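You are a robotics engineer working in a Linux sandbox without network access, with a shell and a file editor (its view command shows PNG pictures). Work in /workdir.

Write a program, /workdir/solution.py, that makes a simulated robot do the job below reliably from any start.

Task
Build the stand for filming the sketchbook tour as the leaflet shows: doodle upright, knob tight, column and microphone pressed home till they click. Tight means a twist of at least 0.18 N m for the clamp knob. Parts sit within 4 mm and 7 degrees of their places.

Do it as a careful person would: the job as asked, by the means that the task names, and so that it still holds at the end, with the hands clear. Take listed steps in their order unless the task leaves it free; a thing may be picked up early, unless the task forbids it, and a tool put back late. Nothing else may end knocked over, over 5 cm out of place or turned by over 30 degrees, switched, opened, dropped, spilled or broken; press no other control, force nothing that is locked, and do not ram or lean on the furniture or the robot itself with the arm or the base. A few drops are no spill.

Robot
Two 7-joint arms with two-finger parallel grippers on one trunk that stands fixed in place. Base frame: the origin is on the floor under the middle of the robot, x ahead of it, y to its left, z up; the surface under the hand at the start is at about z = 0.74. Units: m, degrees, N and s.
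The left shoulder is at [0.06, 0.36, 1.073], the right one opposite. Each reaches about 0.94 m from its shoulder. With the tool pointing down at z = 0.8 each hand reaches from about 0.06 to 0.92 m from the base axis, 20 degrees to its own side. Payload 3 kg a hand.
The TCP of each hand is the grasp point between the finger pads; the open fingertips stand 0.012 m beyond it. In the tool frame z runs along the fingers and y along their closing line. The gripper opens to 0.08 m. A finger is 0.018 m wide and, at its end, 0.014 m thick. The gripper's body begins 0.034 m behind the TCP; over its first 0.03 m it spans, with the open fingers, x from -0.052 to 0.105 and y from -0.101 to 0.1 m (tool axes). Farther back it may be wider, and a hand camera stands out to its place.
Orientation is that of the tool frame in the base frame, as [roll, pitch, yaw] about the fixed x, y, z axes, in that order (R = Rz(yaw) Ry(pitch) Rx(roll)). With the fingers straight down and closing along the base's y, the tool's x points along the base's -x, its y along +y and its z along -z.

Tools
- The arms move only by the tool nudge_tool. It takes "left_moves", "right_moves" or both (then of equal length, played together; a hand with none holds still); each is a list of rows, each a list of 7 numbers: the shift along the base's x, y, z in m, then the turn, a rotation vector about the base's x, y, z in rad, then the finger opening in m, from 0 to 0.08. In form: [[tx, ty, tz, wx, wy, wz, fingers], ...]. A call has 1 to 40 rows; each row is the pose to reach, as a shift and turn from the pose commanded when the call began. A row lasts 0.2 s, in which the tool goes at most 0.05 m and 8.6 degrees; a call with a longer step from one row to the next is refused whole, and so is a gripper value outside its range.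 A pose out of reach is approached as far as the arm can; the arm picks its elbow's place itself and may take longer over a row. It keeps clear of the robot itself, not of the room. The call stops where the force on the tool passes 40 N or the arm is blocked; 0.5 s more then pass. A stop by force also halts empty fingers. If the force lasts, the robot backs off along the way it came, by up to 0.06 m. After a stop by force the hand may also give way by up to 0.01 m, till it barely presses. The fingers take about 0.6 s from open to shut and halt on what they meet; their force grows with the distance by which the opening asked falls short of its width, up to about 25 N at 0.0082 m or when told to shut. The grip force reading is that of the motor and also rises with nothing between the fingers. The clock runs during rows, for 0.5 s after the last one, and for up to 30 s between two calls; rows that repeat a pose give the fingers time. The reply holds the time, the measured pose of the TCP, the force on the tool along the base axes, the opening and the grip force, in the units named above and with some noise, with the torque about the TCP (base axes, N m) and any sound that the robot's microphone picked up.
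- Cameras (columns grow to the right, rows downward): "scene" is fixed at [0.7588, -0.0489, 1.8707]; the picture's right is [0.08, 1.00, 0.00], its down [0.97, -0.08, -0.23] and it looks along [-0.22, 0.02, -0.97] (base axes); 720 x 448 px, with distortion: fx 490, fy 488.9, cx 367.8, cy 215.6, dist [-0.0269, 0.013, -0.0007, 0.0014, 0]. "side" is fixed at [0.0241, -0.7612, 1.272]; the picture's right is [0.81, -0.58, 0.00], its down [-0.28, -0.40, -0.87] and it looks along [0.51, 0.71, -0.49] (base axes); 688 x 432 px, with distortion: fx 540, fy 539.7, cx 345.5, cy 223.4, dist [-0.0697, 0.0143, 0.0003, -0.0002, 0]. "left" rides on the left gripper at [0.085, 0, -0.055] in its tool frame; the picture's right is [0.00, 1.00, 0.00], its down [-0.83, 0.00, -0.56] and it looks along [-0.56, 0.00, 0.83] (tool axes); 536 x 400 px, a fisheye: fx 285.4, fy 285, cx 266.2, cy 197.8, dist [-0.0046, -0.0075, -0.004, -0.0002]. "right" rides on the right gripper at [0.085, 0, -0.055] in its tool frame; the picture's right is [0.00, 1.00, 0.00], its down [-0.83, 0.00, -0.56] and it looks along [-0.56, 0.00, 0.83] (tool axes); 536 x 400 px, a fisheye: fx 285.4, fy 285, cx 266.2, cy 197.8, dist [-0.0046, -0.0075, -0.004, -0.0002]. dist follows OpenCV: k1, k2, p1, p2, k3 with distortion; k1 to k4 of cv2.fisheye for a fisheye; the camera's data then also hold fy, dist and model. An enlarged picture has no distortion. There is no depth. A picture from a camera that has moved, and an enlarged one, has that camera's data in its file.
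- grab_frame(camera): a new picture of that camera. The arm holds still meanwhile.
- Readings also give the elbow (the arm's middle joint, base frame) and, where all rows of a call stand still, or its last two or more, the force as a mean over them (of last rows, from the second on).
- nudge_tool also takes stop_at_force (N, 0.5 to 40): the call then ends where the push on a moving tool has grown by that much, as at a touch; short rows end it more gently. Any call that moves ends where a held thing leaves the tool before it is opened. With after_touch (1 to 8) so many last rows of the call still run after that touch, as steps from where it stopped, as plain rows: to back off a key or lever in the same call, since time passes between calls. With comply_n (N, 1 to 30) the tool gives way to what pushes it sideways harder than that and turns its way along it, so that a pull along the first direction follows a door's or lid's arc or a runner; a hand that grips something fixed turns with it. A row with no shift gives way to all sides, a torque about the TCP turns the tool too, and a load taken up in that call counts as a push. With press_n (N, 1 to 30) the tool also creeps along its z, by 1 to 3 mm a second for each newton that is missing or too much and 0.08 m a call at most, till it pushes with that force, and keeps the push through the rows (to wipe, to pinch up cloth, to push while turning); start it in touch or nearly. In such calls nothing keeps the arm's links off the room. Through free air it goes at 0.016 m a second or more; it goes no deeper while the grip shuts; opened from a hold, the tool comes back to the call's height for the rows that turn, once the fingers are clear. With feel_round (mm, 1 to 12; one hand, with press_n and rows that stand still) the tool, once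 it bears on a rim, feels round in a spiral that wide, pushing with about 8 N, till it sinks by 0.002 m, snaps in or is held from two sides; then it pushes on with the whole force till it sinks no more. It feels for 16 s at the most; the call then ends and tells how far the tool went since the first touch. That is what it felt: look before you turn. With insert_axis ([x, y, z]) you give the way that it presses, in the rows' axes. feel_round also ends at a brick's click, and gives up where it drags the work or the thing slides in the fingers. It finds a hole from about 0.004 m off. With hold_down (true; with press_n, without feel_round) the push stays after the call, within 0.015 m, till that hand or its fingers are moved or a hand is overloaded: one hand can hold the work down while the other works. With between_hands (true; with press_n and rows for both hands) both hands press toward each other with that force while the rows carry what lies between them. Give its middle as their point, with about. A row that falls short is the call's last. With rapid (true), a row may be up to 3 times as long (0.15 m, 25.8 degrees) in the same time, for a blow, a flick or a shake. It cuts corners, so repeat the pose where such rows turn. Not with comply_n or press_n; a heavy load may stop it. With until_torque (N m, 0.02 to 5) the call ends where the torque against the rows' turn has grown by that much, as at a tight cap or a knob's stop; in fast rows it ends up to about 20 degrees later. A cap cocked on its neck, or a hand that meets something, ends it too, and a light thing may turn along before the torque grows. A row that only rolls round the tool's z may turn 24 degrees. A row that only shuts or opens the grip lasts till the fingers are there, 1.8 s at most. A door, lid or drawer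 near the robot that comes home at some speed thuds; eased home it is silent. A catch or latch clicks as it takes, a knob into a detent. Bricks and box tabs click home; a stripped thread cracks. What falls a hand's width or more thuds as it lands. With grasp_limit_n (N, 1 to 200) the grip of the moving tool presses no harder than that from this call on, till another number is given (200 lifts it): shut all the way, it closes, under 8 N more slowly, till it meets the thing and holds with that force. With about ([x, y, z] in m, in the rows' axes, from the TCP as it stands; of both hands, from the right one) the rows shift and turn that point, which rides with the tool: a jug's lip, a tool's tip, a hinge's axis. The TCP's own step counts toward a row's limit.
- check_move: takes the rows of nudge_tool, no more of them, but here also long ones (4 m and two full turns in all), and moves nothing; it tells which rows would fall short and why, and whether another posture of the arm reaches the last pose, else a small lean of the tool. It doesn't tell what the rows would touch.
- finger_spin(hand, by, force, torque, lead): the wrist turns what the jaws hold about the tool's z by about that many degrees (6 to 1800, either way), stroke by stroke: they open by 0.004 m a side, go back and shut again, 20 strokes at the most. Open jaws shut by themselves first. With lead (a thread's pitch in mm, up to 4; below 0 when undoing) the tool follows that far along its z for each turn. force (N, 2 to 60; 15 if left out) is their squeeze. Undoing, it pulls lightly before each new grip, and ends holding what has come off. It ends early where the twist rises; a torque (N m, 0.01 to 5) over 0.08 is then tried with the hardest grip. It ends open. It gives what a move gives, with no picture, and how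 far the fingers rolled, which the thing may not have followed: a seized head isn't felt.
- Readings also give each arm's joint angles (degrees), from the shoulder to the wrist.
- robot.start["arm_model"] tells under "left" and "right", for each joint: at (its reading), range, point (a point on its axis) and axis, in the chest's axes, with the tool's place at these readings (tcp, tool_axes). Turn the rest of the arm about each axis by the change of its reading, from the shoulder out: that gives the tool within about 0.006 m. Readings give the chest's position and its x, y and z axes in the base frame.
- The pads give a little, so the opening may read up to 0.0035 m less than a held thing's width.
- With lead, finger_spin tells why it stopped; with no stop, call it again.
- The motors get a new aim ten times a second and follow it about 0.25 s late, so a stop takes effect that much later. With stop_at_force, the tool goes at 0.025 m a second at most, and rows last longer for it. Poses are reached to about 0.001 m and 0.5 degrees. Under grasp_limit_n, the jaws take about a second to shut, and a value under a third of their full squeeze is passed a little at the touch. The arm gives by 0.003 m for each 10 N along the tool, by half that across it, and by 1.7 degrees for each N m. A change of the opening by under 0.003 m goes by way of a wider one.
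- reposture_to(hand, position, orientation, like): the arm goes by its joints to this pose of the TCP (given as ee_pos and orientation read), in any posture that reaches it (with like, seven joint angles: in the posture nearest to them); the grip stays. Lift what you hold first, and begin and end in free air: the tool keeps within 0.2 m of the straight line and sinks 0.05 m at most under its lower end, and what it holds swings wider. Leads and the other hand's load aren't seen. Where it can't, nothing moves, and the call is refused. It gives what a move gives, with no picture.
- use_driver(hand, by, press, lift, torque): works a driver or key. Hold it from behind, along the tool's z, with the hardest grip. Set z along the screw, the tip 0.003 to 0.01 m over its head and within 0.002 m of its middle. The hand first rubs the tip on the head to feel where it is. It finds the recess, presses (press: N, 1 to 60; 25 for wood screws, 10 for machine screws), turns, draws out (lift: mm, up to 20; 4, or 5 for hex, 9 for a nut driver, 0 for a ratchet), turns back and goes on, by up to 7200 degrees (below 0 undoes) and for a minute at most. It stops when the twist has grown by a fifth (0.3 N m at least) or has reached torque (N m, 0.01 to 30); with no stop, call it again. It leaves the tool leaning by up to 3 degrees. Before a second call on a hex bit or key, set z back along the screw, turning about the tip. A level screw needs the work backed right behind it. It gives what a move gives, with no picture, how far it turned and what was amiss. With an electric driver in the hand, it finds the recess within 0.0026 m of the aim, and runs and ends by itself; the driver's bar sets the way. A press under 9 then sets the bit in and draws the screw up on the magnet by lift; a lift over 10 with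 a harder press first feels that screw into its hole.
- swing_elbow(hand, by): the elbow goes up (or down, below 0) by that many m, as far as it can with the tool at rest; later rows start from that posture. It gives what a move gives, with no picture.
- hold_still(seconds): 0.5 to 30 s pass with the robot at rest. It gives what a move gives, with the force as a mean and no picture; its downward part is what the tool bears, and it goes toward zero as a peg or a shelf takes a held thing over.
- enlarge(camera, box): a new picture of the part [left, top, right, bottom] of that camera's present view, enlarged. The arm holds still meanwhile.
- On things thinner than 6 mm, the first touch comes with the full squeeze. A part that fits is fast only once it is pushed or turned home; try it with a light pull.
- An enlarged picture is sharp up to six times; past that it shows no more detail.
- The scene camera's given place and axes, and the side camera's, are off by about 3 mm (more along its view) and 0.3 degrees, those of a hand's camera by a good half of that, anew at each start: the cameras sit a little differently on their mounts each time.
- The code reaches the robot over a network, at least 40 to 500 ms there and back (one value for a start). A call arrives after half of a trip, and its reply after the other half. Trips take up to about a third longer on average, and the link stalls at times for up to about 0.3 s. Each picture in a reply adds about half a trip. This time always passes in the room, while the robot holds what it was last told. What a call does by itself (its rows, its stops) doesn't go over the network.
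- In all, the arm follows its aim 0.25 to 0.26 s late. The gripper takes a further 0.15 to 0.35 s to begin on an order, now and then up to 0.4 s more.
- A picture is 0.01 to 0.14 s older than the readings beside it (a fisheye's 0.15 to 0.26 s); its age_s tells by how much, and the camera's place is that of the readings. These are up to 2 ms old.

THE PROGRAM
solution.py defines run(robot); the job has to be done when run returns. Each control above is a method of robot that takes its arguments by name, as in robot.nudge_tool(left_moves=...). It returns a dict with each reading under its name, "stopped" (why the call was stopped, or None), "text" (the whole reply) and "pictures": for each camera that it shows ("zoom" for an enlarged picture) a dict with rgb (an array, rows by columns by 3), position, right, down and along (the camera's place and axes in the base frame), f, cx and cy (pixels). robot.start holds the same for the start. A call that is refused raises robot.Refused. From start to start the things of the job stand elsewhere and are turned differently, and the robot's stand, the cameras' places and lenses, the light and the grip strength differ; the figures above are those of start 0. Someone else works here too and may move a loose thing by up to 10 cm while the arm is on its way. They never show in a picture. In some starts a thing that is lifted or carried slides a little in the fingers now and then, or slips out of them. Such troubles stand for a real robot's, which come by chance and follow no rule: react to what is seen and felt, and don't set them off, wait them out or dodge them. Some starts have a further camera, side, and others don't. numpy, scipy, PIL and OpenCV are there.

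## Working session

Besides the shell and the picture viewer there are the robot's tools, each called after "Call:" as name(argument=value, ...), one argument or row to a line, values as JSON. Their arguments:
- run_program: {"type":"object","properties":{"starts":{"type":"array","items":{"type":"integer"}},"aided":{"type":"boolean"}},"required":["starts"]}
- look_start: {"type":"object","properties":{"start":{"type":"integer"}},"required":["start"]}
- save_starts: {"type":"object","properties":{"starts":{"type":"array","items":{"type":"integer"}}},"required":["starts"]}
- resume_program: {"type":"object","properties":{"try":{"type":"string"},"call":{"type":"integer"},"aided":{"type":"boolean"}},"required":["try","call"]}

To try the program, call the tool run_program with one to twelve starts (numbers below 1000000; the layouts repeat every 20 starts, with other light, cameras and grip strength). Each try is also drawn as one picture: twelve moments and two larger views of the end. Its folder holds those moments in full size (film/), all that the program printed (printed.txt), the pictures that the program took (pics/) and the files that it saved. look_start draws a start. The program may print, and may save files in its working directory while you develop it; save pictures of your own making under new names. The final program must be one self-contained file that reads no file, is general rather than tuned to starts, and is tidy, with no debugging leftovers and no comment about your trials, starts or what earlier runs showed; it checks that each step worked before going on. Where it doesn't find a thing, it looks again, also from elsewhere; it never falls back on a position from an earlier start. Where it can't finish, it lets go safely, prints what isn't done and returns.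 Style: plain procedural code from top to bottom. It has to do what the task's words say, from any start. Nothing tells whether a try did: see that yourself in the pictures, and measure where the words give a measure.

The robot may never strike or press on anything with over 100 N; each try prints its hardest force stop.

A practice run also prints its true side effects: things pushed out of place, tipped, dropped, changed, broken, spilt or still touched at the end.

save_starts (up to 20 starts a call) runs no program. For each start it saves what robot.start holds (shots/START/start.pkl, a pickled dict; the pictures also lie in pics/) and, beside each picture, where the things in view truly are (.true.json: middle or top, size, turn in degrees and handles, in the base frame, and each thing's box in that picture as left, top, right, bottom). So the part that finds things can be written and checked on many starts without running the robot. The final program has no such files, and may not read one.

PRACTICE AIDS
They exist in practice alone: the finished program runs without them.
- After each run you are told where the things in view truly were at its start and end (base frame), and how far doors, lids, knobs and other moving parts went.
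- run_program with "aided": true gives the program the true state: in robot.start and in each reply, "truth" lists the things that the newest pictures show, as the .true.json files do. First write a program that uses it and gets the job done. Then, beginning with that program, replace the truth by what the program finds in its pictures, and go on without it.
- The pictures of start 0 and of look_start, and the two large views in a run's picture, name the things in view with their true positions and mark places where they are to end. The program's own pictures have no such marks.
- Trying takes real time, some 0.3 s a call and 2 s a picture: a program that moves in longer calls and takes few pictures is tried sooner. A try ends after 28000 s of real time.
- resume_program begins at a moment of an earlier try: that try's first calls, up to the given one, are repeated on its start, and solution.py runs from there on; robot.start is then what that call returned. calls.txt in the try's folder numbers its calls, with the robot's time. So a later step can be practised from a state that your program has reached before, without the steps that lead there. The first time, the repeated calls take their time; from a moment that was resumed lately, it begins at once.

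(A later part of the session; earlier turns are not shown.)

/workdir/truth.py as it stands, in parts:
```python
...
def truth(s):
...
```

```bash
cd /workdir; cat dev/p1b_parts.py; cat dev/p2_see.py
```

```text
def sleeve(colour, height):
    return square([colour, colour, colour, 'hole'], [(8.7, 0), (13, 0), (13, height), (8.7, height), (8.7, 0)])


def pin(low, high, x, y):
    return turned('steel', [(2.9, low), (2.9, high - 1.5), (1.9, high), (0, high)], x, y)


def brackets(colour, a, b, thick, long, low, high, x=0.0):
    """Four corner angles."""
    out = []
    for sx, sy in [(1, 1), (1, -1), (-1, 1), (-1, -1)]:
        out.append(block(colour, thick / 2, long / 2, low, high, x + sx * (a - thick / 2), sy * (b - long / 2)))
        out.append(block(colour, (long - thick) / 2, thick / 2, low, high,
                         x + sx * (a - (long + thick) / 2), sy * (b - thick / 2)))
    return out


def finger(side, opening):
    """One finger in the tool frame."""
    levels = [(10.5, 11, 26, -34), (10.5, 11, 26, -23), (9, 7, 14.5, -5.1), (8.8, 0, 14.5, -5), (8.8, 0, 14.5, 12.3)]
    rings = []
    for half, inner, outer, z in levels:
        low, high = sorted(side * (opening / MM / 2 + y) for y in (inner, outer))
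        rings.append([[half, high, z], [-half, high, z], [-half, low, z], [half, low, z]])
    rings = np.array(rings) * MM
    ends = np.repeat(rings.mean(1, keepdims=True), 4, 1)
    return 'black', np.concatenate([ends[:1], rings, ends[-1:]])


# Every part has its origin on its underside, and the axes that it has in the finished stand:
# z up, x from the book toward the column.
BOARD = [block('board', 140, 130, 0, 6), block('board', 140, 2, 6, 10, y=128), block('board', 140, 2, 6, 10, y=-128)]
SOLIDS = {
    'base': [block('black', 100, 100, 0, 13.9, r=2), block('blue', 98, 98, 13.9, 14.3),
             square('black', [(19, 14.3), (19, 44), (10.2, 44), (10.2, 14.3)], 70),
             solid('black', [(36.5, 19.5, 0, 14.3), (36.5, 19.5, 0, 17.5), (32.6, 15.6, 0, 17.5),
                             (32.6, 15.6, 0, 14.3)], 55, -62),
             pin(14.3, 21, -30, 51.5), pin(14.3, 21, -30, -51.5)],
    'battery': [pillow('green', 32, 15, 0, 20, 2.7)],
    'rest': [block('wood', 29, 59, 0, 8.4, r=4), block('wood', 22.5, 35.5, 8.4, 13),
             *[turned('hole', [(3.7, 8.4), (3.7, 8.5), (0, 8.5)], 0, y) for y in (51.5, -51.5)],
             *brackets('wood', 29.2, 41.7, 3.7, 12, 8.4, 20)],
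    'book': [block('purple', 24.5, 37, 0, 2.2, r=3), block('page', 22.5, 31.1, 2.2, 6.5)],
    'column': [square('steel', [(0, 0), (6.5, 0), (8, 2.5), (8, 26.2), (12.8, 26.2), (12.8, 30.2), (7.6, 30.2),
                                (7.6, 164), (5.4, 169), (0, 169)]),
               turned('steel', [(2.9, 169), (2.9, 177), (1.4, 179.3), (0, 179.3)])],
    'long spacer': [sleeve('grey', 60)],
    'ring light': [sleeve('black', 22), block('black', 19, 8, 0, 11, -32),
                   turned('white', [(34, 3), (50, 3), (50, 11.8), (34, 11.8), (34, 3)], -100)],
    'short spacer': [sleeve('orange', 35)],
    'arm': [sleeve('black', 22), block('black', 31, 10.8, 0, 9.7, -44), pin(9.7, 16.3, -48, 0),
            solid('black', [(12.2, 12.2, 12.2, 0), (24.8, 32.8, 2, 0), (24.8, 32.8, 2, 5), (12.2, 12.2, 12.2, 5),
                            (12.2, 12.2, 12.2, 0)], -100),
            *brackets('black', 24.8, 32.8, 3.3, 12.3, 5, 10, -100)],
    'knob': [turned('red', [(3.2, 0), (13.2, 0), (13.2, 4.2), (15.9, 4.2), (15.9, 18), (3.2, 18), (3.2, 0)])],
    'microphone': [turned('black', [(0, 0), (8, 0), (8, 20)]),
                   turned('yellow', [(0, 20), (8.6, 20), (10.6, 23), (10.6, 34), (9.7, 37.3), (7.8, 39.6), (4.6, 41.3),
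                                     (0, 42)])],
    'camera': [turned('black', [(0, 0), (11, 0), (11, 11)]), pillow('teal', 20, 28, 11, 37, 4),
               block('black', 15, 22, 37, 37.2)],
    'left board': BOARD + [block('board', 16, 5, 6, 15, 110, 45), block('board', 16, 5, 6, 15, 110, -45),
                           block('board', 22, 12, 6, 14, -85, -75),
                           turned('board', [(19, 6), (19, 18), (12, 18), (12, 6)], 19, -70)],
    'right board': BOARD,
    'leaflet': [solid('paper', [(0, 0, 0, 0), (96.5, 210, 0, 0), (3, 210, 0, 265), (0, 0, 0, 265)])],
}

# Ranges of log(red / green), log(blue / green) and log brightness, where the table top has TABLE_COLOUR.
TABLE_COLOUR = np.array([135.0, 138.0, 125.0])
COLOURS = {
    'black': [(-0.10, 0.10), (-0.15, 0.05), (2.6, 4.2)],
    'blue': [(-0.36, -0.16), (0.02, 0.15), (4.1, 5.2)],
    'board': [(0.04, 0.16), (-0.34, -0.16), (4.5, 5.4)],
    'green': [(-1.20, -0.42), (-0.95, -0.38), (3.3, 4.9)],
    'grey': [(-0.06, 0.05), (-0.11, 0.03), (3.4, 4.85)],
    'hole': [(-0.10, 0.80), (-0.60, 0.05), (2.6, 4.0)],
    'orange': [(0.42, 1.00), (-0.95, -0.33), (3.2, 5.1)],
    'page': [(-0.28, 0.06), (-0.15, 0.14), (4.6, 5.6)],
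    'paper': [(-0.04, 0.04), (-0.09, 0.00), (4.9, 5.6)],
    'purple': [(0.08, 0.35), (0.08, 0.50), (3.0, 4.5)],
    'red': [(0.70, 1.60), (-0.22, 0.03), (3.3, 5.0)],
    'steel': [(-0.04, 0.15), (-0.33, 0.03), (4.2, 5.7)],
    'teal': [(-0.90, -0.28), (-0.22, -0.02), (3.4, 4.9)],
    'white': [(-0.03, 0.03), (-0.09, 0.01), (4.9, 5.7)],
    'wood': [(0.11, 0.28), (-0.50, -0.26), (3.9, 5.2)],
    'yellow': [(0.08, 0.38), (-1.70, -0.80), (3.8, 5.3)],
}
MODELS = {name: build_model(solids, 3.0 if 'board' in name else 5.0 if name == 'leaflet' else 1.5)
          for name, solids in SOLIDS.items()}
SKETCHES = {name: build_model(solids, 1.8 + 60 * MODELS[name]['radius']) for name, solids in SOLIDS.items()}

# Turn about z (degrees) after which a thing looks the same; 0 for round ones.
PERIOD = {'base': 360, 'battery': 180, 'rest': 180, 'book': 180, 'column': 90, 'long spacer': 90, 'ring light': 360,
          'short spacer': 90, 'arm': 360, 'knob': 0, 'microphone': 0, 'camera': 180, 'left board': 360,
          'right board': 180, 'leaflet': 180}


# ---------------------------------------------------------------- seeing a known shape

def make_view(picture, camera, gain=(1.0, 1.0, 1.0)):
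    """An enlarged picture with its camera's pose, in colours freed of the camera's cast."""
    T = np.eye(4)
    axes = np.array([picture['right'], picture['down'], picture['along']]).T
    T[:3, :3] = Rotation.from_matrix(axes).as_matrix()
    T[:3, 3] = picture['position']
    rgb = picture['rgb'].astype(np.float32) * np.float32(gain)
    return dict(T=T, f=picture['f'], centre=np.array([picture['cx'], picture['cy']]), rgb=rgb,
                camera=camera, blockers=[], slopes={})


def project(view, points):
    local = (np.asarray(points) - view['T'][:3, 3]) @ view['T'][:3, :3]
    return view['centre'] + view['f'] * local[..., :2] / np.maximum(local[..., 2:], 1e-3)


def sample(image, pixels):
    grid = np.ascontiguousarray(pixels.reshape(len(pixels), -1, 2), np.float32)
    out = cv2.remap(image, grid, None, cv2.INTER_LINEAR, borderMode=cv2.BORDER_REPLICATE)
    return out.reshape(pixels.shape[:-1] + image.shape[2:])


def in_picture(view, pixels, margin=3):
    height, width = view['rgb'].shape[:2]
    return ((pixels > margin) & (pixels < np.array([width, height]) - 1 - margin)).all(-1)


def hidden(model, eye, points):
    """Which points lie behind a face of the model, seen from the eye; all in the model's frame."""
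    faces = model['faces'] - eye
    reach = np.einsum('ij,ij->i', faces[:, 0], model['normals'])
    faces, normals, reach = faces[reach < 0], model['normals'][reach < 0], reach[reach < 0]
    rays = points - eye
    covered = rays @ normals.T < reach - 0.05 * MM
    for k in range(4):
        covered &= rays @ np.cross(faces[:, k], faces[:, (k + 1) % 4]).T <= 1e-14
    return covered.any(1)


def unblocked(view, model, T, points):
    """Which points (in the model's frame) the view shows."""
    eye = view['T'][:3, 3]
    world = carry(T, points)
    seen = in_picture(view, project(view, world)) & ~hidden(model, carry(inverse(T), eye), points)
    for other, place in view['blockers']:
        if other is not model and seen.any():
            back = inverse(place)
            seen[seen] = ~hidden(other, carry(back, eye), carry(back, world[seen]))
    return seen


def visible_edges(view, model, T):
    """Indices of the edge points that the view shows, and whether each lies on an outline."""
    eye = carry(inverse(T), view['T'][:3, 3])
    facing = np.einsum('ijk,ik->ij', model['normals'][model['sides']], unit(eye - model['points']))
    outline = (facing.max(1) > 0) & (facing.min(1) <= 0)
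    index = np.flatnonzero(outline | (model['crease'] & (facing.min(1) > 0.08)))
    index = index[unblocked(view, model, T, model['points'][index])]
    return index, outline[index]


def edge_pixels(view, model, T, index):
    """Pixel, unit normal and share of the picture (pixels of length) of edge points."""
    pixels = project(view, carry(T, model['points'][index]))
    run = project(view, carry(T, model['points'][index] + model['tangents'][index])) - pixels
    return pixels, unit(run[:, ::-1] * [1, -1]), np.linalg.norm(run, axis=1)


def slopes(view, blur):
    """Gradients of the picture, on a scale on which dark and bright things show edges alike."""
    if blur not in view['slopes']:
        level = cv2.GaussianBlur(np.log(view['rgb'] + 30), (0, 0), blur)
        view['slopes'][blur] = [cv2.Sobel(level, -1, *way, scale=blur * 2.5 / 8) for way in ((1, 0), (0, 1))]
    return view['slopes'][blur]


def nearest_edges(view, pixels, normals, reach):
    """Offset (pixels) and strength of the best edge of the picture along each normal."""
    blur = 1.1 if reach < 8 else 1.8
    steps = np.arange(-np.ceil(reach) - 1, np.ceil(reach) + 2)
    line = pixels[:, None] + steps[:, None] * normals[:, None]
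    gx, gy = (sample(image, line) for image in slopes(view, blur))
    nx, ny = normals[:, None, :1], normals[:, None, 1:]
    profile = np.linalg.norm(gx * nx + gy * ny, axis=2)
    askew = np.linalg.norm(gx * ny - gy * nx, axis=2)
    before, here, after = profile[:, :-2], profile[:, 1:-1], profile[:, 2:]
    strength = np.maximum(here - 1.5 * askew[:, 1:-1], 0) * (here >= before) * (here > after)
    best = np.argmax(np.sqrt(strength) * np.exp(-(steps[1:-1] / reach) ** 2), axis=1)
    before, here, after, strength = (a[np.arange(len(best)), best] for a in (before, here, after, strength))
    fine = 0.5 * (after - before) / np.maximum(2 * here - before - after, 1e-6)
    return steps[best + 1] + np.clip(fine, -0.5, 0.5), strength


def edge_equations(view, model, T, reach, about):
    """Linear equations (rows, offsets in m, weights) for the small move of T that puts its edges on the picture's."""
    index, outline = visible_edges(view, model, T)
    if len(index) < 4:
        return np.zeros((0, 6)), np.zeros(0), np.zeros(0), index
    world = carry(T, model['points'][index])
    axes, eye = view['T'][:3, :3], view['T'][:3, 3]
    pixels, normals, share = edge_pixels(view, model, T, index)
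    scale = view['f'] / ((world - eye) @ axes[:, 2])
    offset, strength = nearest_edges(view, pixels, normals, max(2.5, reach * np.median(scale)))
    lean = np.einsum('ij,ij->i', normals, pixels - view['centre']) / view['f']
    push = np.column_stack([normals, -lean]) @ axes.T
    weight = strength ** 2 / (strength ** 2 + 0.12 ** 2) * np.minimum(share / scale / (1.5 * MM), 2)
    return np.column_stack([push, np.cross(world - about, push)]), offset / scale, weight, index


def stitch(tiles):
    """One picture from enlarged pictures of a fixed camera."""
    f = min(tile['f'] for tile in tiles)
    spans = np.array([[(np.array(corner) - [tile['cx'], tile['cy']]) * f / tile['f']
                       for corner in ([0, 0], tile['rgb'].shape[1::-1])] for tile in tiles])
    centre = -spans[:, 0].min(0)
    size = tuple(int(n) for n in spans[:, 1].max(0) + centre)
    rgb = np.zeros((size[1], size[0], 3), np.uint8)
    for tile, span in zip(tiles, spans):
        warp = np.column_stack([np.eye(2) * f / tile['f'], span[0] + centre])
        covered = cv2.warpAffine(np.full(tile['rgb'].shape[:2], 255, np.uint8), warp, size) == 255
        rgb[covered] = cv2.warpAffine(tile['rgb'], warp, size)[covered]
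    return dict(tiles[0], rgb=rgb, f=f, cx=centre[0], cy=centre[1])


def floor_plan(view, low, high, z, cell):
    """The picture as it falls on a level plane (rows along x, columns along y), and where it has data."""
    xs, ys = (np.arange(low[k], high[k], cell) for k in (0, 1))
    grid = np.stack([*np.meshgrid(xs, ys, indexing='ij'), np.full((len(xs), len(ys)), z)], -1)
    pixels = project(view, grid)
    spread = np.median(np.linalg.norm(np.diff(pixels[::8, ::8], axis=0), axis=2)) / 8
    rgb = cv2.GaussianBlur(view['rgb'], (0, 0), 0.4 * spread) if spread > 1.5 else view['rgb']
    return sample(rgb, pixels), in_picture(view, pixels), grid


def tones(rgb):
    level = np.log(rgb + 15)
    return np.stack([level[..., 0] - level[..., 1], level[..., 2] - level[..., 1], level.mean(-1)], -1)


def likeness(tone, colour):
    """How well tones fit a named colour, from 0 to 1."""
    low, high = np.array(COLOURS[colour], np.float32).T
    softness = np.float32([0.03, 0.03, 0.15]) + np.float32([0.1, 0.1, 0]) * np.minimum(abs(low), abs(high))
    beyond = np.maximum(np.maximum(low - tone, tone - high), 0) / softness
    return np.exp(-0.5 * (beyond ** 2).sum(-1))


def table_gain(view, table_z):
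    """Factors for red, green and blue that give the bare table top its usual colour."""
    rgb, shown, _ = floor_plan(view, (0.42, -0.75), (1.0, 0.35), table_z, 6 * MM)
    tone = tones(rgb[shown])
    centre = np.array([0, -0.08, np.median(tone[:, 2])])
    for width in (0.12, 0.08, 0.05, 0.04, 0.04):
        weight = np.exp(-0.5 * (((tone - centre) / [width, 1.3 * width, 0.35]) ** 2).sum(1)) + 1e-12
        centre = weight @ tone / weight.sum()
    return TABLE_COLOUR / (weight @ rgb[shown] / weight.sum())


def visible_skin(view, model, T):
    """Points on the faces that the view shows (base frame), their colours and their shares of the picture."""
    eye = carry(inverse(T), view['T'][:3, 3])
    facing = np.einsum('ij,ij->i', model['normals'][model['skin_face']], unit(eye - model['skin']))
    index = np.flatnonzero(facing > 0.15)
    index = index[::1 + len(index) // 600]
    index = index[unblocked(view, model, T, model['skin'][index])]
    return carry(T, model['skin'][index]), model['colours'][model['skin_face'][index]], facing[index]


def agreement(views, model, T, slack=0.6 * MM):
    """How well the views bear out this pose by edges and colours, from 0 to 1."""
    edge_sum = edge_total = colour_sum = colour_total = 0.0
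    for view in views:
        index, outline = visible_edges(view, model, T)
        points, colours, shares = visible_skin(view, model, T)
        if len(index) < 8 or len(points) < 4:
            continue
        pixels, normals, share = edge_pixels(view, model, T, index)
        scale = view['f'] / ((carry(T, model['middle']) - view['T'][:3, 3]) @ view['T'][:3, 2])
        tolerance = max(1.2, slack * scale)
        offset, strength = nearest_edges(view, pixels, normals, 2 * tolerance)
        weight = share / scale * np.where(outline, 1, 0.5)
        edge_sum += weight @ (strength ** 2 / (strength ** 2 + 0.07 ** 2) * np.exp(-0.5 * (offset / tolerance) ** 2))
        edge_total += weight.sum()
        tone = tones(sample(view['rgb'], project(view, points)))
        for colour in set(colours):
            mine = colours == colour
            weight = shares[mine] / np.sqrt(shares[mine].sum())
            colour_sum += weight @ likeness(tone[mine], colour)
            colour_total += weight.sum()
    return edge_sum / edge_total * colour_sum / colour_total if edge_total else 0.0


def fit(views, model, start, spread, reaches=(5, 4, 3, 2, 1.5, 1, 0.7, 0.5), axes=np.eye(3)):
    """The pose near start whose edges fit the views.

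    spread is how far it may be from start (three mm, three degrees) along and about the axes."""
    about = carry(start, model['middle'])
    frame = np.kron(np.eye(2), axes)
    stiffness = frame @ np.diag((MM / (np.array(spread) * ([MM] * 3 + [np.pi / 180] * 3))) ** 2) @ frame.T
    T = start
    for reach in reaches:
        middle = carry(T, model['middle'])
        matrix = stiffness.copy()
        target = stiffness @ np.concatenate([about - middle, turn_between(T, start)])
        for view in views:
            rows, offsets, weight, _ = edge_equations(view, model, T, reach * MM, middle)
            weight = weight / (1 + (offsets / (0.4 * reach * MM)) ** 2)
            matrix += rows.T @ (rows * weight[:, None])
            target += rows.T @ (weight * offsets)
        T = nudged(T, np.linalg.solve(matrix, target), middle)
    return T


def resting(name, turn, place=(0, 0, 0)):
    """Pose of a thing that is turned so and lies on a level surface with its middle over a place."""
    T = pose(turn=turn)
    model = MODELS[name]
    middle = carry(T, model['middle'])
    return shifted(T, np.array(place) - [middle[0], middle[1], carry(T, model['faces'])[..., 2].min()])


def search(view, name, lies, low, high, z, keep=4):
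    """The likeliest poses of a thing in a part of the table, found by trying every place and turn.

    lies are the ways in which it may lie, as (turn, yaws)."""
    model = SKETCHES[name]
    cell = max(2 * MM, model['radius'] / 40)
    eye = view['T'][:3, 3]
    level = z + min(model['middle'][2], 20 * MM)
    rim = int((1.2 * model['radius'] + 30 * MM) / cell)
    rgb, shown, grid = floor_plan(view, np.array(low) - rim * cell, np.array(high) + rim * cell, level, cell / 2)
    gx, gy = slopes(dict(rgb=rgb, slopes={}), 1.0)[::-1]
    layers = {}
    for k in range(8):
        c, s = np.cos(k * np.pi / 8), np.sin(k * np.pi / 8)
        strength = np.maximum(np.linalg.norm(c * gx + s * gy, axis=2) - np.linalg.norm(s * gx - c * gy, axis=2), 0)
        response = cv2.dilate(np.float32(shown * strength ** 2 / (strength ** 2 + 0.1 ** 2)), np.ones((3, 3)))
        layers[k] = np.ascontiguousarray(cv2.GaussianBlur(response, (0, 0), 1.2)[::2, ::2])
    tone = tones(rgb[::2, ::2])
    for colour in set(model['colours']):
        layers[colour] = np.float32(likeness(tone, colour) * shown[::2, ::2])
    grid = grid[::2, ::2]
    main = max(set(model['colours']), key=lambda colour: (model['colours'][model['skin_face']] == colour).sum())
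    whole = dict(view, f=1.0, centre=np.array([50.0, 50.0]), rgb=np.empty((100, 100, 0)), blockers=[])
    side = max(8, int(0.25 * (eye[2] - z) / cell))
    found = []
    for top in range(rim, grid.shape[0] - rim, side):
        for left in range(rim, grid.shape[1] - rim, side):
            rows, columns = min(side, grid.shape[0] - rim - top), min(side, grid.shape[1] - rim - left)
            if layers[main][top - rim // 2:top + rows + rim // 2, left - rim // 2:left + columns + rim // 2].sum() < 8:
                continue
            anchor = grid[top + rows // 2, left + columns // 2]

            def average(points, keys, weights):
                flat = eye + (points - eye) * ((level - eye[2]) / (points[:, 2:] - eye[2]))
                steps = np.clip(np.rint((flat - anchor)[:, :2] / cell), -rim, rim).astype(int) + [top, left]
                total = np.zeros((rows, columns), np.float32)
                for (i, j), key, weight in zip(steps, keys, np.float32(weights / weights.sum())):
                    total += weight * layers[key][i:i + rows, j:j + columns]
                return total

            for turn, yaws in lies:
                lying = resting(name, turn)
                for yaw in yaws:
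                    T = pose((anchor[0], anchor[1], z), (0, 0, yaw)) @ lying
                    index, outline = visible_edges(whole, model, T)
                    points, colours, shares = visible_skin(whole, model, T)
                    if len(index) < 8 or len(points) < 4:
                        continue
                    run = model['tangents'][index] @ T[:3, :3].T
                    edge = carry(T, model['points'][index])
                    run -= (edge - eye) * run[:, 2:] / (edge[:, 2:] - eye[2])
                    bins = np.rint(np.arctan2(run[:, 0], -run[:, 1]) / (np.pi / 8)).astype(int) % 8
                    score = average(edge, bins, np.linalg.norm(run, axis=1) * np.where(outline, 1, 0.5))
                    shares = shares / np.sqrt([shares[colours == colour].sum() for colour in colours])
                    score *= average(points, colours, shares)
                    for _ in range(2):
                        i, j = np.unravel_index(np.argmax(score), score.shape)
                        found.append((score[i, j], shifted(T, grid[top + i, left + j] - anchor)))
                        score[max(0, i - 8):i + 9, max(0, j - 8):j + 9] = 0
    chosen = []
    for score, T in sorted(found, key=lambda entry: -entry[0]):
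        if len(chosen) < keep and score > 0.02 and not any(alike(name, T, other, 10 * MM, 25) for other in chosen):
            chosen.append(T)
    return chosen


def twins(name, T):
    """The poses in which a thing looks as it does in T."""
    turns = [pose(turn=(0, 0, yaw)) for yaw in range(0, 360, PERIOD[name] or 15)]
    if name in ('battery', 'long spacer', 'short spacer'):
        over = pose(2 * MODELS[name]['middle'] * UP, (180, 0, 0))
        turns += [over @ turn for turn in turns]
    return [T @ turn for turn in turns]


def nearest_twin(name, T, like):
    return min(twins(name, T), key=lambda twin: -np.trace(twin[:3, :3].T @ like[:3, :3]))


def misfit(name, T, like):
    """Distance (m) and angle (degrees) between two poses of a thing, leaving out turns that change nothing."""
    T, middle = nearest_twin(name, T, like), MODELS[name]['middle']
    angle = degrees_between(T, like) if PERIOD[name] else np.degrees(np.arccos(min(1, T[:3, 2] @ like[:3, 2])))
    return np.linalg.norm(carry(T, middle) - carry(like, middle)), angle


def alike(name, T, like, shift, angle):
    apart, turned_by = misfit(name, T, like)
    return apart < shift and turned_by < angle


def usual_lies(name):
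    """How a thing lies when it is laid out, as (turn, yaws)."""
    step = np.clip(0.25 / MODELS[name]['radius'], 3, 10)
    if name == 'column':
        return [((90, 0, 0), np.arange(0, 360, step))]
    if name in ('base', 'leaflet', 'left board', 'right board'):
        return [((0, 0, 0), np.arange(-24, 25, step))]
    return [((0, 0, 0), np.arange(0, PERIOD[name] or 1, step))]


def sightings(view, name, lies, low, high, z, keep=4):
    """Fitted (score, pose) of a thing in one view, the best first."""
    model = MODELS[name]
    found = []
    for T in search(view, name, lies, low, high, z, keep):
        wide = max(1, model['radius'] / 0.1)
        T = fit([view], model, T, (20, 20, 1.5, 1, 1, 20), np.array([4, 3, 3, 2, 2]) * wide)
        found.append((agreement([view], model, T, wide * MM), T))
    return sorted(found, key=lambda entry: -entry[0])
```

```bash
cd /workdir; cat dev/off.py dev/t_search.py dev/lib0.py dev/e3.py dev/fitdims.py mont.py truth.py
```

```text
import sys,pickle,glob,time;sys.path.insert(0,'/workdir')
from mont import mont
from truth import truth
for f in ('p1_geom','p1b_parts','p2_see'): exec(open(f'/workdir/dev/{f}.py').read())
NAMES={'base':'filming stand base','battery':'battery pack','rest':'book rest','book':'open doodle book','column':'square column','long spacer':'long spacer','ring light':'ring light','short spacer':'short spacer','arm':'camera arm','knob':'clamp knob','microphone':'microphone','camera':'small camera','left board':'stand parts board A','right board':'stand parts board B','leaflet':'filming stand leaflet'}
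def true_pose(s,n,M):
    t=truth(s%20).get(NAMES[n])
    if t is None: return None
    if n=='column': return pose(t['centre'],(0,0,truth(s%20)['stand parts board A']['yaw']+90))@pose(turn=(90,0,0))@pose(-M[n]['middle'])
    return pose(t['centre'],(0,0,t['yaw']+90))@pose(-M[n]['middle']*[1,1,0]-[0,0,t['size'][2]/2])
def overlay(view,items,gam=0.8,r=10):
    im=np.ascontiguousarray((255*np.clip(view['rgb']/255,0,1)**gam).astype(np.uint8))
    for model,T in items:
        idx,out=visible_edges(view,model,T)
        for p,o in zip(project(view,carry(T,model['points'][idx])),out): cv2.circle(im,(int(p[0]*16),int(p[1]*16)),r,(255,0,255) if o else (0,255,255),-1,cv2.LINE_AA,4)
    return im
exec(open('/workdir/dev/off.py').read())
cv2.setNumThreads(1)
for s in map(int,sys.argv[1:]):
    V=pickle.load(open(f'/workdir/runs/005_start{s}/views.pkl','rb'))
    p=stitch([v[3] for v in V[:9]]);v=make_view(p,'scene',table_gain(make_view(p,'scene'),0.74));items=[];o=[];t0=time.time()
    for n in ['leaflet']+[n for n in MODELS if n!='leaflet']:
        t=time.time()
        F=sightings(v,n,usual_lies(n),(0.26,-0.68),(1.05 if n=='leaflet' else 0.94,0.52),0.742)
        tp=true_pose(s,n,MODELS)
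        e=[misfit(n,T,tp) if tp is not None else (0,0) for _,T in F]
        wrong=[f[0] for f,x in zip(F,e) if x[0]>0.02 or x[1]>25]
        o.append('%s %.2f/%.2f %.0fmm %.0f° %.0fs'%(n[:7],F[0][0],max(wrong+[0]),e[0][0]/MM,e[0][1],time.time()-t));items.append((MODELS[n],F[0][1]))
    print(s,'%.0fs'%(time.time()-t0),' | '.join(o),flush=True)
    cv2.imwrite(f'/tmp/s{s}.png',overlay(v,items)[...,::-1])
import numpy as np, time, pickle
from scipy.spatial.transform import Rotation as Rot
S={}
def call(name,**k):
    t=time.time()
    r=getattr(S['robot'],name)(**k)
    S['r']={**S['r'],**r}

    return r
def tool(h):
    r=S['r'];T=np.eye(4);T[:3,3]=r[h+'_ee_pos'];T[:3,:3]=Rot.from_euler('xyz',r[h+'_orientation'],degrees=True).as_matrix();return T
def TT(p,yaw=0,pitch=0,roll=0):
    T=np.eye(4);T[:3,3]=p
    T[:3,:3]=Rot.from_euler('z',yaw,degrees=True).as_matrix()@Rot.from_euler('x',roll,degrees=True).as_matrix()@Rot.from_euler('y',-pitch,degrees=True).as_matrix()@np.diag([-1,1,-1.]);return T
def move(h,T,g=None,step=0.04,**k):
    A=tool(h);d=T[:3,3]-A[:3,3];w=Rot.from_matrix(T[:3,:3]@A[:3,:3].T).as_rotvec()
    if g is None: g=S.get(h+'g',0.08)
    S[h+'g']=g
    n=int(min(38,max(np.linalg.norm(d)/step,np.degrees(np.linalg.norm(w))/8)))+1
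    rows=[[*(d*(i+1)/n),*(w*(i+1)/n),g] for i in range(n)]
    rows.append(rows[-1])
    r=call('nudge_tool',**{h+'_moves':np.array(rows).tolist()},**k)

    return r
RC=np.array([[0,-0.8275,-0.5615],[1,0,0],[0,-0.5615,0.8275]]);PC=np.array([0.085,0,-0.055])
def zoom(h,p,rad):
    T=tool(h);q=RC.T@(T[:3,:3].T@(np.array(p)-T[:3,3])-PC)
    th=np.arctan2(np.hypot(*q[:2]),q[2]);uv=np.array([266.2,197.8])+285.2*th*q[:2]/max(1e-9,np.hypot(*q[:2]))
    w=285*rad/np.linalg.norm(q)
    b=[max(0,uv[0]-w),max(0,uv[1]-w),min(535,uv[0]+w),min(399,uv[1]+w)]
    return call('enlarge',camera=h,box=[int(x) for x in b])
def view(h,p,rad,dist,yaw,pitch):
    T=TT([0,0,0],yaw,pitch)
    T[:3,3]=np.array(p)-T[:3,:3]@(PC+RC[:,2]*dist)
    move(h,T)
    return zoom(h,p,rad)
def run(robot):
    S['robot']=robot;S['r']=robot.start
    out=[]
    for h,s in (('left',1),('right',-1)):
        T=tool(h);T[2,3]=1.12;T[0,3]-=0.05;move(h,T);move(h,TT([0.27,0.62*s,1.12],30*s))
    call('hold_still',seconds=0.5)
    for j in range(3):
        for i in range(3):
            out.append(('scene','scene',None,call('enlarge',camera='scene',box=[max(0,i*240-6),max(0,j*149-4),min(720,i*240+246),min(448,j*149+154)])['pictures']['zoom']))
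    tr={t['name']:t for t in robot.start['truth']}
    b=np.array(tr['filming stand base']['centre']);b[2]=0.755
    for h,s in (('left',1),('right',-1)):
        move(h,TT([b[0]-0.05,b[1]+0.1*s,1.08],0))
        for yaw,pitch,roll in [(0,-30,0),(-70*s,-10,0),(0,5,0),(70*s,-10,0)]:
            T=TT([0,0,0],yaw,pitch,roll);T[:3,3]=b+[0.01,0,0]-T[:3,:3]@(PC+RC[:,2]*0.24);move(h,T);call('hold_still',seconds=0.5)
            out.append(('base',h,tool(h),zoom(h,b+[0.01,0,0],0.1)['pictures']['zoom']))
        move(h,TT([b[0]-0.1,b[1]+0.1*s,1.08],0),0.03);call('hold_still',seconds=0.5)
        out.append(('fingers',h,tool(h),call('enlarge',camera=h,box=[186,225,346,385])['pictures']['zoom']));out.append(('opening',h,S['r'][h+'_opening'],None))
        move(h,TT([0.45,0.33*s,1.1],0,-20),0.08);call('hold_still',seconds=0.5)
        out.append(('over',h,tool(h),call('enlarge',camera=h,box=[96,0,436,300])['pictures']['zoom']))
        move(h,TT([0.27,0.62*s,1.12],30*s))
    if abs(b[0]-0.66)<0.01 and abs(b[1]-0.05)<0.01 and tr['clamp knob']['centre'][0]<0.5:
        move('right',TT([0.5,-0.2,1.1]));move('right',TT([0.5,-0.15,1.08],90,56))
        for yaw in (0,90):
            move('left',TT([0.5,0.22,1.05],yaw),0.04);call('hold_still',seconds=1)
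            out.append(('grip','right',tool('left'),zoom('right',[0.5,0.22,1.15],0.16)['pictures']['zoom']))
            out.append(('grip','right',tool('left'),zoom('right',[0.5,0.22,1.08],0.06)['pictures']['zoom']))
    pickle.dump(out,open('views.pkl','wb'))
import sys;sys.path.insert(0,'/workdir/dev')
from vw import sel,V,mont
exec(open('/workdir/dev/dims.py').read())
import pickle
def at(c,yaw,mid,tilt=(0,0,0)): return pose(c)@pose(turn=tilt)@pose(turn=(0,0,yaw))@pose(-np.array(mid)*MM)
INIT={'base':at([.61,.05,.74],0,[0,0,0]),'book rest':at([.507,-.427,.74],-72,[0,0,0]),'open doodle book':at([.446,-.282,.7548],-3,[0,0,0]),'long spacer':at([.561,-.319,.746],-41,[0,0,0]),'short spacer':at([.44,-.028,.74],33,[0,0,0]),
'microphone':at([.618,-.191,.746],0,[0,0,0]),'clamp knob':at([.586,-.129,.746],0,[0,0,0]),'small camera':at([.45,.059,.74],120,[0,0,0]),'battery pack':pose([.459,.264,.762],(0,0,-26))@pose(turn=(0,-14,0))@pose([0,0,-.01]),
'ring light':at([.566,.39,.746],-12,[-68.5,0,0]),'camera arm':at([.527,-.266,.746],104,[-56,0,0]),'square column':pose([.682,.335,.763],(0,0,1))@pose(turn=(90,0,0))@pose([0,0,-.0895])}
VN={'base':['base','socket'],'square column':['square column','column top','column foot']}
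CAL={'left':np.eye(4),'right':np.eye(4),'r4':np.eye(4)}
D={n:dict(DEF[n][0]) for n in DEF};T=dict(INIT)
VS={n:[make_view(v[3],'r4' if n=='camera arm' else v[1]) for k in VN.get(n,[n]) for v in sel(k)] for n in DEF}
for n in VS:
    for v in VS[n]: v['T0']=v['T'].copy()
FLAT=[n for n in DEF if n not in('battery pack','square column','open doodle book')]
def verts(n,d): return np.concatenate([r.reshape(-1,3) for c,r in DEF[n][1](d)])
def jac(n,m):
    # displacement of each sample per parameter, by interpolation between the two nearest vertices on its edge
    d=D[n];V0=verts(n,d);ends=[]
    for p,t in zip(m['points'],unit(m['tangents'])):
        q=V0-p;s=q@t;off=np.linalg.norm(q-s[:,None]*t,axis=1)
        a=np.argmin(np.where((off<1e-7)&(s<0),-s,9));b=np.argmin(np.where((off<1e-7)&(s>0),s,9))
        ends.append((a,b,-s[a]/(s[b]-s[a])))
    a,b,w=np.array(ends).T;a=a.astype(int);b=b.astype(int)
    J=[]
    for k in d:
        dv=(verts(n,{**d,k:d[k]+1e-3})-V0)/1e-6
        J.append(dv[a]*(1-w[:,None])+dv[b]*w[:,None])
    return np.array(J)
for it,reach in enumerate([5,4,3,3,2,2,1.5,1.5,1,1,.7,.7,.5,.5,.5]):
    off={};N=18
    for n in DEF: off[n]=N;N+=6+len(D[n])
    H=np.zeros((N,N));g=np.zeros(N);st={}
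    for ci,c in enumerate(CAL): H[ci*6:ci*6+6,ci*6:ci*6+6]+=np.diag([.01]*3+[.01]*3)
    for n in DEF:
        m=build_model(DEF[n][1](D[n]));J=jac(n,m);ab=T[n][:3,3];o=off[n];st[n]=[]
        for v in VS[n]:
            v['T']=v['T0']@CAL[v['camera']]
            A,r,w,idx=edge_equations(v,m,T[n],reach*MM,ab)
            if len(r)==0: continue
            w=w/(1+(r/(reach*MM*.4))**2)
            R=v['T'][:3,:3];X=carry(T[n],m['points'][idx])
            F=np.zeros((len(r),N));F[:,o:o+6]=A
            F[:,o+6:o+6+len(J)]=np.einsum('pij,ij->ip',J[:,idx],A[:,:3]@T[n][:3,:3])
            ci=list(CAL).index(v['camera'])*6
            F[:,ci:ci+3]=-A[:,:3]@R;F[:,ci+3:ci+6]=-np.cross(X-v['T'][:3,3],A[:,:3])@R
            H+=F.T@(F*w[:,None]);g+=F.T@(w*r);st[n].append(np.sqrt((w*r*r).sum()/w.sum())/MM)
        H[o:o+6,o:o+6]+=np.diag([.01]*3+[1e-4]*3)
        if n in FLAT:
            H[o+2,o+2]+=300;g[o+2]+=300*(INIT[n][2,3]-T[n][2,3]);w_=turn_between(T[n],INIT[n])
            for k in(0,1):H[o+3+k,o+3+k]+=10;g[o+3+k]+=10*w_[k]
        for i,k in enumerate(D[n]):
            p=1000 if it<5 else 1
            H[o+6+i,o+6+i]+=p;g[o+6+i]+=p*(DEF[n][0][k]-D[n][k])*MM
    x=np.linalg.solve(H,g)
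    for ci,c in enumerate(CAL): CAL[c]=CAL[c]@pose(x[ci*6:ci*6+3],np.degrees(x[ci*6+3:ci*6+6]))
    for n in DEF:
        o=off[n];T[n]=nudged(T[n],x[o:o+6],T[n][:3,3])
        for i,k in enumerate(D[n]): D[n][k]+=x[o+6+i]/MM
for c in CAL: print(c,np.round(CAL[c][:3,3]/MM,2),np.round(np.degrees(turn_between(np.eye(4),CAL[c])),2))
ims=[]
for n in DEF:
    print(n,np.round((T[n][:3,3]-INIT[n][:3,3])/MM,1),np.round(np.degrees(turn_between(INIT[n],T[n])),1),np.round(st[n],2));print('    ',{k:round(float(x),1) for k,x in D[n].items()})
    m=build_model(DEF[n][1](D[n]));k={'base':6,'ring light':3,'square column':1}.get(n,5)
    ims.append(overlay(VS[n][k],m,T[n]))
mont(ims,'/tmp/a.png',4,400)
pickle.dump((D,T,CAL),open('/tmp/dims.pkl','wb'))
import sys
from PIL import Image, ImageDraw
def mont(files,out,cols=2,w=None,label=True):
    ims=[Image.open(f).convert('RGB') if isinstance(f,str) else Image.fromarray(f) for f in files]
    if w: ims=[i.resize((w,int(i.height*w/i.width)),Image.LANCZOS) for i in ims]
    W=max(i.width for i in ims);H=max(i.height for i in ims)
    rows=(len(ims)+cols-1)//cols
    M=Image.new('RGB',(W*cols,H*rows))
    for k,i in enumerate(ims):
        M.paste(i,((k%cols)*W,(k//cols)*H))
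        if label: ImageDraw.Draw(M).text(((k%cols)*W+3,(k//cols)*H+3),'/'.join(files[k].split('/')[-3:]) if isinstance(files[k],str) else str(k),fill=(255,255,0))
    M.save(out)
if __name__=='__main__':
    mont(sys.argv[4:],sys.argv[1],int(sys.argv[2]),int(sys.argv[3]) or None)
import json,glob
def truth(s):
    d={}
    for c in ('scene','side','left','right'):
        try: t=json.load(open(f'/workdir/shots/{s}/pics/000_{c}.true.json'))
        except Exception as e: continue
        for x in t['things']:
            n=x['name']
            if n=='stand parts board': n+=' A' if x['size'][2]>0.0165 else ' B'
            d.setdefault(n,x)
    return d
if __name__=='__main__':
    T=[truth(s) for s in range(20)]
    names=sorted({n for t in T for n in t})
    for n in names:
        print(n)
        for s,t in enumerate(T):
            if n in t: x=t[n]; print('  ',s,x['centre'],x.get('size'),x.get('yaw'),x.get('tilt'),x.get('foot_top_z'))
```

View /workdir/start0/pics/000_scene.png

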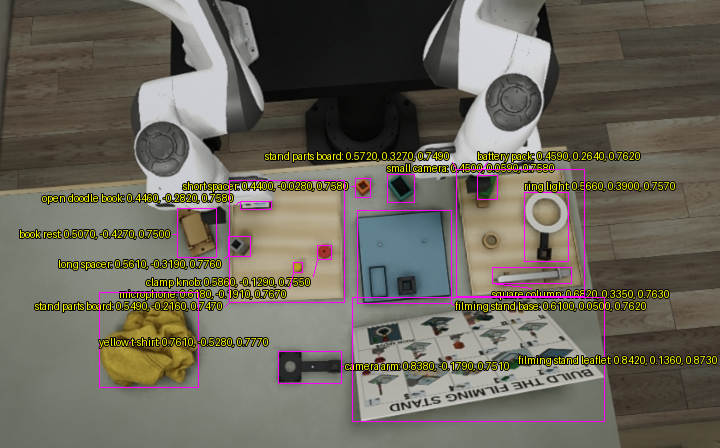

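View /workdir/start0/pics/000_side.png

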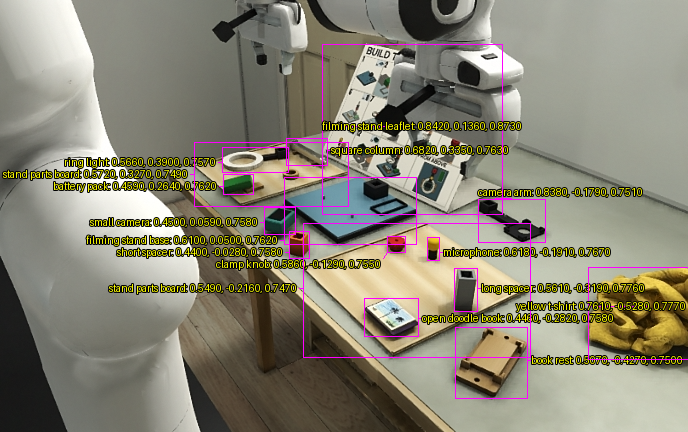

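```bash
cd /workdir; cat > /tmp/a.py <<'E'
import pickle,numpy as np
s=pickle.load(open('shots/0/start.pkl','rb'))
print(s.keys())
for h in ('left','right'):
    m=s['arm_model'][h]
    print(h,{k:v for k,v in m.items() if k!='joints'})
    for j in m.get('joints',[]): print('  ',j)
print({k:v for k,v in s['arm_model'].items() if k not in('left','right')})
for k in (1,2,3): 
    s=pickle.load(open(f'shots/{k}/start.pkl','rb'));print(s['chest position'],s['chest axes'],s['arm_model']['left']['joints'][0])
import sys;sys.path.insert(0,'.')
from truth import truth
for k in range(20):
    t=truth(k);b=np.array(t['filming stand base']['centre'])
    print(k,b[:2],' '.join('%s(%.2f,%.2f,%d)'%(n.split()[-1][:4] if 'spacer' not in n else n[:4],*x['centre'][:2],((x.get('yaw') or 0)+90+180)%360-180) for n,x in sorted(t.items()) if n in('book rest','long spacer','short spacer','ring light','camera arm','filming stand leaflet','square column')))
E
python3 /tmp/a.py
```

```text
dict_keys(['stopped', 'text', 'time', 'left_ee_pos', 'left_orientation', 'left_wrist_force', 'left_ft_torque', 'left_opening', 'left_finger_force', 'left_joint angles', 'left_elbow', 'right_ee_pos', 'right_orientation', 'right_wrist_force', 'right_ft_torque', 'right_opening', 'right_finger_force', 'right_joint angles', 'right_elbow', 'chest position', 'chest axes', 'pictures', 'arm_model'])
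left {'at': [19.32, -7.57, 5.32, 131.77, 0.84, 55.76, 24.14], 'range': [[-164.0, 164.0], [-99.0, 99.0], [-164.0, 164.0], [6.0, 174.0], [-164.0, 164.0], [-33.0, 179.0], [-209.0, 119.0]], 'point': [[0.06, 0.36, 0.0], [0.06, 0.36, 0.0], [0.0207, 0.3738, 0.3132], [0.095, 0.3396, 0.3241], [0.4267, 0.1898, 0.1762], [0.4267, 0.1898, 0.1762], [0.507, 0.1539, 0.0692]], 'axis': [[0.0, 0.0, -1.0], [0.3308, 0.9437, 0.0], [0.1243, -0.0436, -0.9913], [0.4161, 0.9092, 0.0122], [-0.7546, 0.3378, 0.5626], [0.4086, 0.9127, 0.0], [-0.0001, 0.0, 1.0]], 'slides': [False, False, False, False, False, False, False], 'tcp': [0.507, 0.1539, -0.0308], 'tool_axes': [[-1.0, -0.0004, -0.0001], [-0.0004, 1.0, 0.0], [0.0001, 0.0, -1.0]]}
right {'at': [4.09, -9.5, 4.5, 140.73, 0.99, 48.74, 7.86], 'range': [[-164.0, 164.0], [-99.0, 99.0], [-164.0, 164.0], [6.0, 174.0], [-164.0, 164.0], [-33.0, 179.0], [-209.0, 119.0]], 'point': [[0.06, -0.36, 0.0], [0.06, -0.36, 0.0], [0.008, -0.3637, 0.3117], [0.0884, -0.3515, 0.3252], [0.4281, -0.303, 0.134], [0.4281, -0.303, 0.134], [0.5152, -0.291, 0.027]], 'axis': [[0.0, 0.0, 1.0], [-0.0713, 0.9975, 0.0], [-0.1646, -0.0118, 0.9863], [-0.1483, 0.9889, -0.013], [0.7447, 0.1031, -0.6594], [-0.1371, 0.9906, 0.0], [0.0, 0.0, -1.0]], 'slides': [False, False, False, False, False, False, False], 'tcp': [0.5152, -0.291, -0.073], 'tool_axes': [[-1.0, -0.0004, 0.0], [-0.0004, 1.0, 0.0], [0.0, 0.0, -1.0]]}
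{}Traceback (most recent call last):
  File "/tmp/a.py", line 10, in <module>
    s=pickle.load(open(f'shots/{k}/start.pkl','rb'));print(s['chest position'],s['chest axes'],s['arm_model']['left']['joints'][0])
                                                                                               ~~~~~~~~~~~~~~~~~~~~~~^^^^^^^^^^
KeyError: 'joints'
```

```bash
cd /workdir; sed -i "s/print(s\['chest position'\],s\['chest axes'\],s\['arm_model'\]\['left'\]\['joints'\]\[0\])/print(s['chest position'],s['chest axes'][0],s['arm_model']['left']['point'][0])/; 3,7d" /tmp/a.py; python3 /tmp/a.py
```

```text
{}
[0.0002, 0.0001, 1.073] [1.0, 0.0004, 0.0] [0.06, 0.36, 0.0]
[-0.0001, 0.0001, 1.0731] [1.0, 0.0004, 0.0] [0.06, 0.36, 0.0]
[-0.0001, 0.0, 1.073] [1.0, 0.0004, 0.0] [0.06, 0.36, 0.0]
0 [0.61 0.05] rest(0.51,-0.43,-72) arm(0.84,-0.18,86) leaf(0.84,0.14,5) long(0.56,-0.32,49) ligh(0.57,0.39,-12) shor(0.44,-0.03,123) colu(0.68,0.34,-2)
1 [ 0.56 -0.1 ] rest(0.48,-0.36,0) arm(0.68,-0.29,95) leaf(0.84,-0.07,1) long(0.68,-0.45,-64) ligh(0.47,0.23,-4) shor(0.67,-0.53,-174) colu(0.62,0.17,-20)
2 [0.66 0.05] rest(0.58,-0.18,-159) arm(0.72,-0.32,-162) long(0.51,-0.01,-155) ligh(0.59,0.38,3) shor(0.78,-0.10,177) colu(0.74,0.33,-12)
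3 [0.66 0.05] rest(0.61,-0.19,-2) arm(0.74,-0.28,62) long(0.81,0.06,75) ligh(0.57,0.38,0) shor(0.51,-0.01,-33) colu(0.72,0.33,-8)
4 [0.56 0.  ] rest(0.44,-0.47,69) arm(0.53,-0.27,104) leaf(0.82,-0.05,2) long(0.42,-0.26,120) ligh(0.48,0.32,-3) shor(0.56,-0.38,-77) colu(0.62,0.26,-19)
5 [0.61 0.05] rest(0.55,-0.23,176) arm(0.70,-0.33,153) leaf(0.88,0.04,-3) long(0.74,-0.08,64) ligh(0.54,0.39,-1) shor(0.58,-0.39,178) colu(0.69,0.34,-17)
6 [ 0.56 -0.05] rest(0.46,-0.25,-77) arm(0.63,-0.31,-56) leaf(0.83,0.03,0) long(0.35,-0.09,-129) ligh(0.46,0.28,-2) shor(0.78,-0.39,98) colu(0.61,0.23,-28)
7 [ 0.66 -0.1 ] rest(0.56,-0.59,-94) arm(0.71,-0.30,-85) long(0.46,-0.17,155) ligh(0.57,0.20,103) shor(0.47,-0.10,-36) colu(0.72,0.18,0)
8 [0.51 0.05] rest(0.38,-0.17,159) arm(0.55,-0.20,73) leaf(0.73,0.04,1) long(0.34,-0.39,-81) ligh(0.43,0.36,26) shor(0.45,-0.39,-139) colu(0.55,0.31,-20)
9 [ 0.66 -0.05] rest(0.61,-0.26,-1) arm(0.73,-0.32,-4) leaf(0.94,0.02,8) long(0.48,-0.19,178) ligh(0.58,0.28,-2) shor(0.54,-0.22,139) colu(0.72,0.22,4)
10 [ 0.51 -0.1 ] rest(0.44,-0.40,-166) arm(0.60,-0.34,42) long(0.34,-0.31,68) ligh(0.33,0.22,125) shor(0.39,-0.28,-108) colu(0.56,0.16,-14)
11 [ 0.61 -0.1 ] rest(0.56,-0.32,-176) arm(0.70,-0.34,178) long(0.42,-0.20,-12) ligh(0.50,0.21,-1) shor(0.59,-0.58,18) colu(0.65,0.15,-28)
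12 [0.66 0.05] rest(0.60,-0.17,1) arm(0.75,-0.19,-52) long(0.68,-0.40,-61) ligh(0.50,0.39,11) shor(0.47,-0.01,167) colu(0.72,0.31,6)
13 [0.61 0.1 ] rest(0.72,-0.29,168) arm(0.73,-0.13,-101) long(0.44,0.07,60) ligh(0.50,0.41,0) shor(0.54,-0.38,83) colu(0.65,0.36,-12)
14 [ 0.56 -0.05] rest(0.51,-0.31,-1) arm(0.59,-0.35,-89) long(0.34,-0.35,-155) ligh(0.49,0.28,3) shor(0.36,-0.16,-151) colu(0.64,0.24,9)
15 [0.61 0.1 ] rest(0.42,0.04,-4) arm(0.64,-0.22,-28) leaf(0.86,0.21,-3) long(0.52,-0.07,-163) ligh(0.53,0.42,-2) shor(0.58,-0.34,130) colu(0.67,0.37,-3)
16 [ 0.66 -0.05] rest(0.90,-0.34,120) arm(0.62,-0.32,-103) leaf(0.93,0.03,10) long(0.80,-0.25,71) ligh(0.57,0.28,0) shor(0.50,-0.06,-41) colu(0.72,0.23,-30)
17 [0.61 0.1 ] rest(0.55,-0.40,-51) arm(0.66,-0.15,-90) leaf(0.83,0.02,-3) long(0.43,0.19,-150) ligh(0.46,0.46,16) shor(0.63,-0.28,-106) colu(0.67,0.38,-7)
18 [0.61 0.1 ] rest(0.47,-0.10,94) arm(0.66,-0.15,-90) leaf(0.90,0.10,1) long(0.76,-0.08,16) ligh(0.52,0.43,0) shor(0.74,-0.35,6) colu(0.67,0.38,7)
19 [ 0.51 -0.1 ] rest(0.51,-0.37,32) arm(0.66,-0.43,-176) leaf(0.76,-0.11,4) long(0.35,-0.09,-171) ligh(0.45,0.21,-106) shor(0.34,-0.16,129) colu(0.57,0.17,-54)
```

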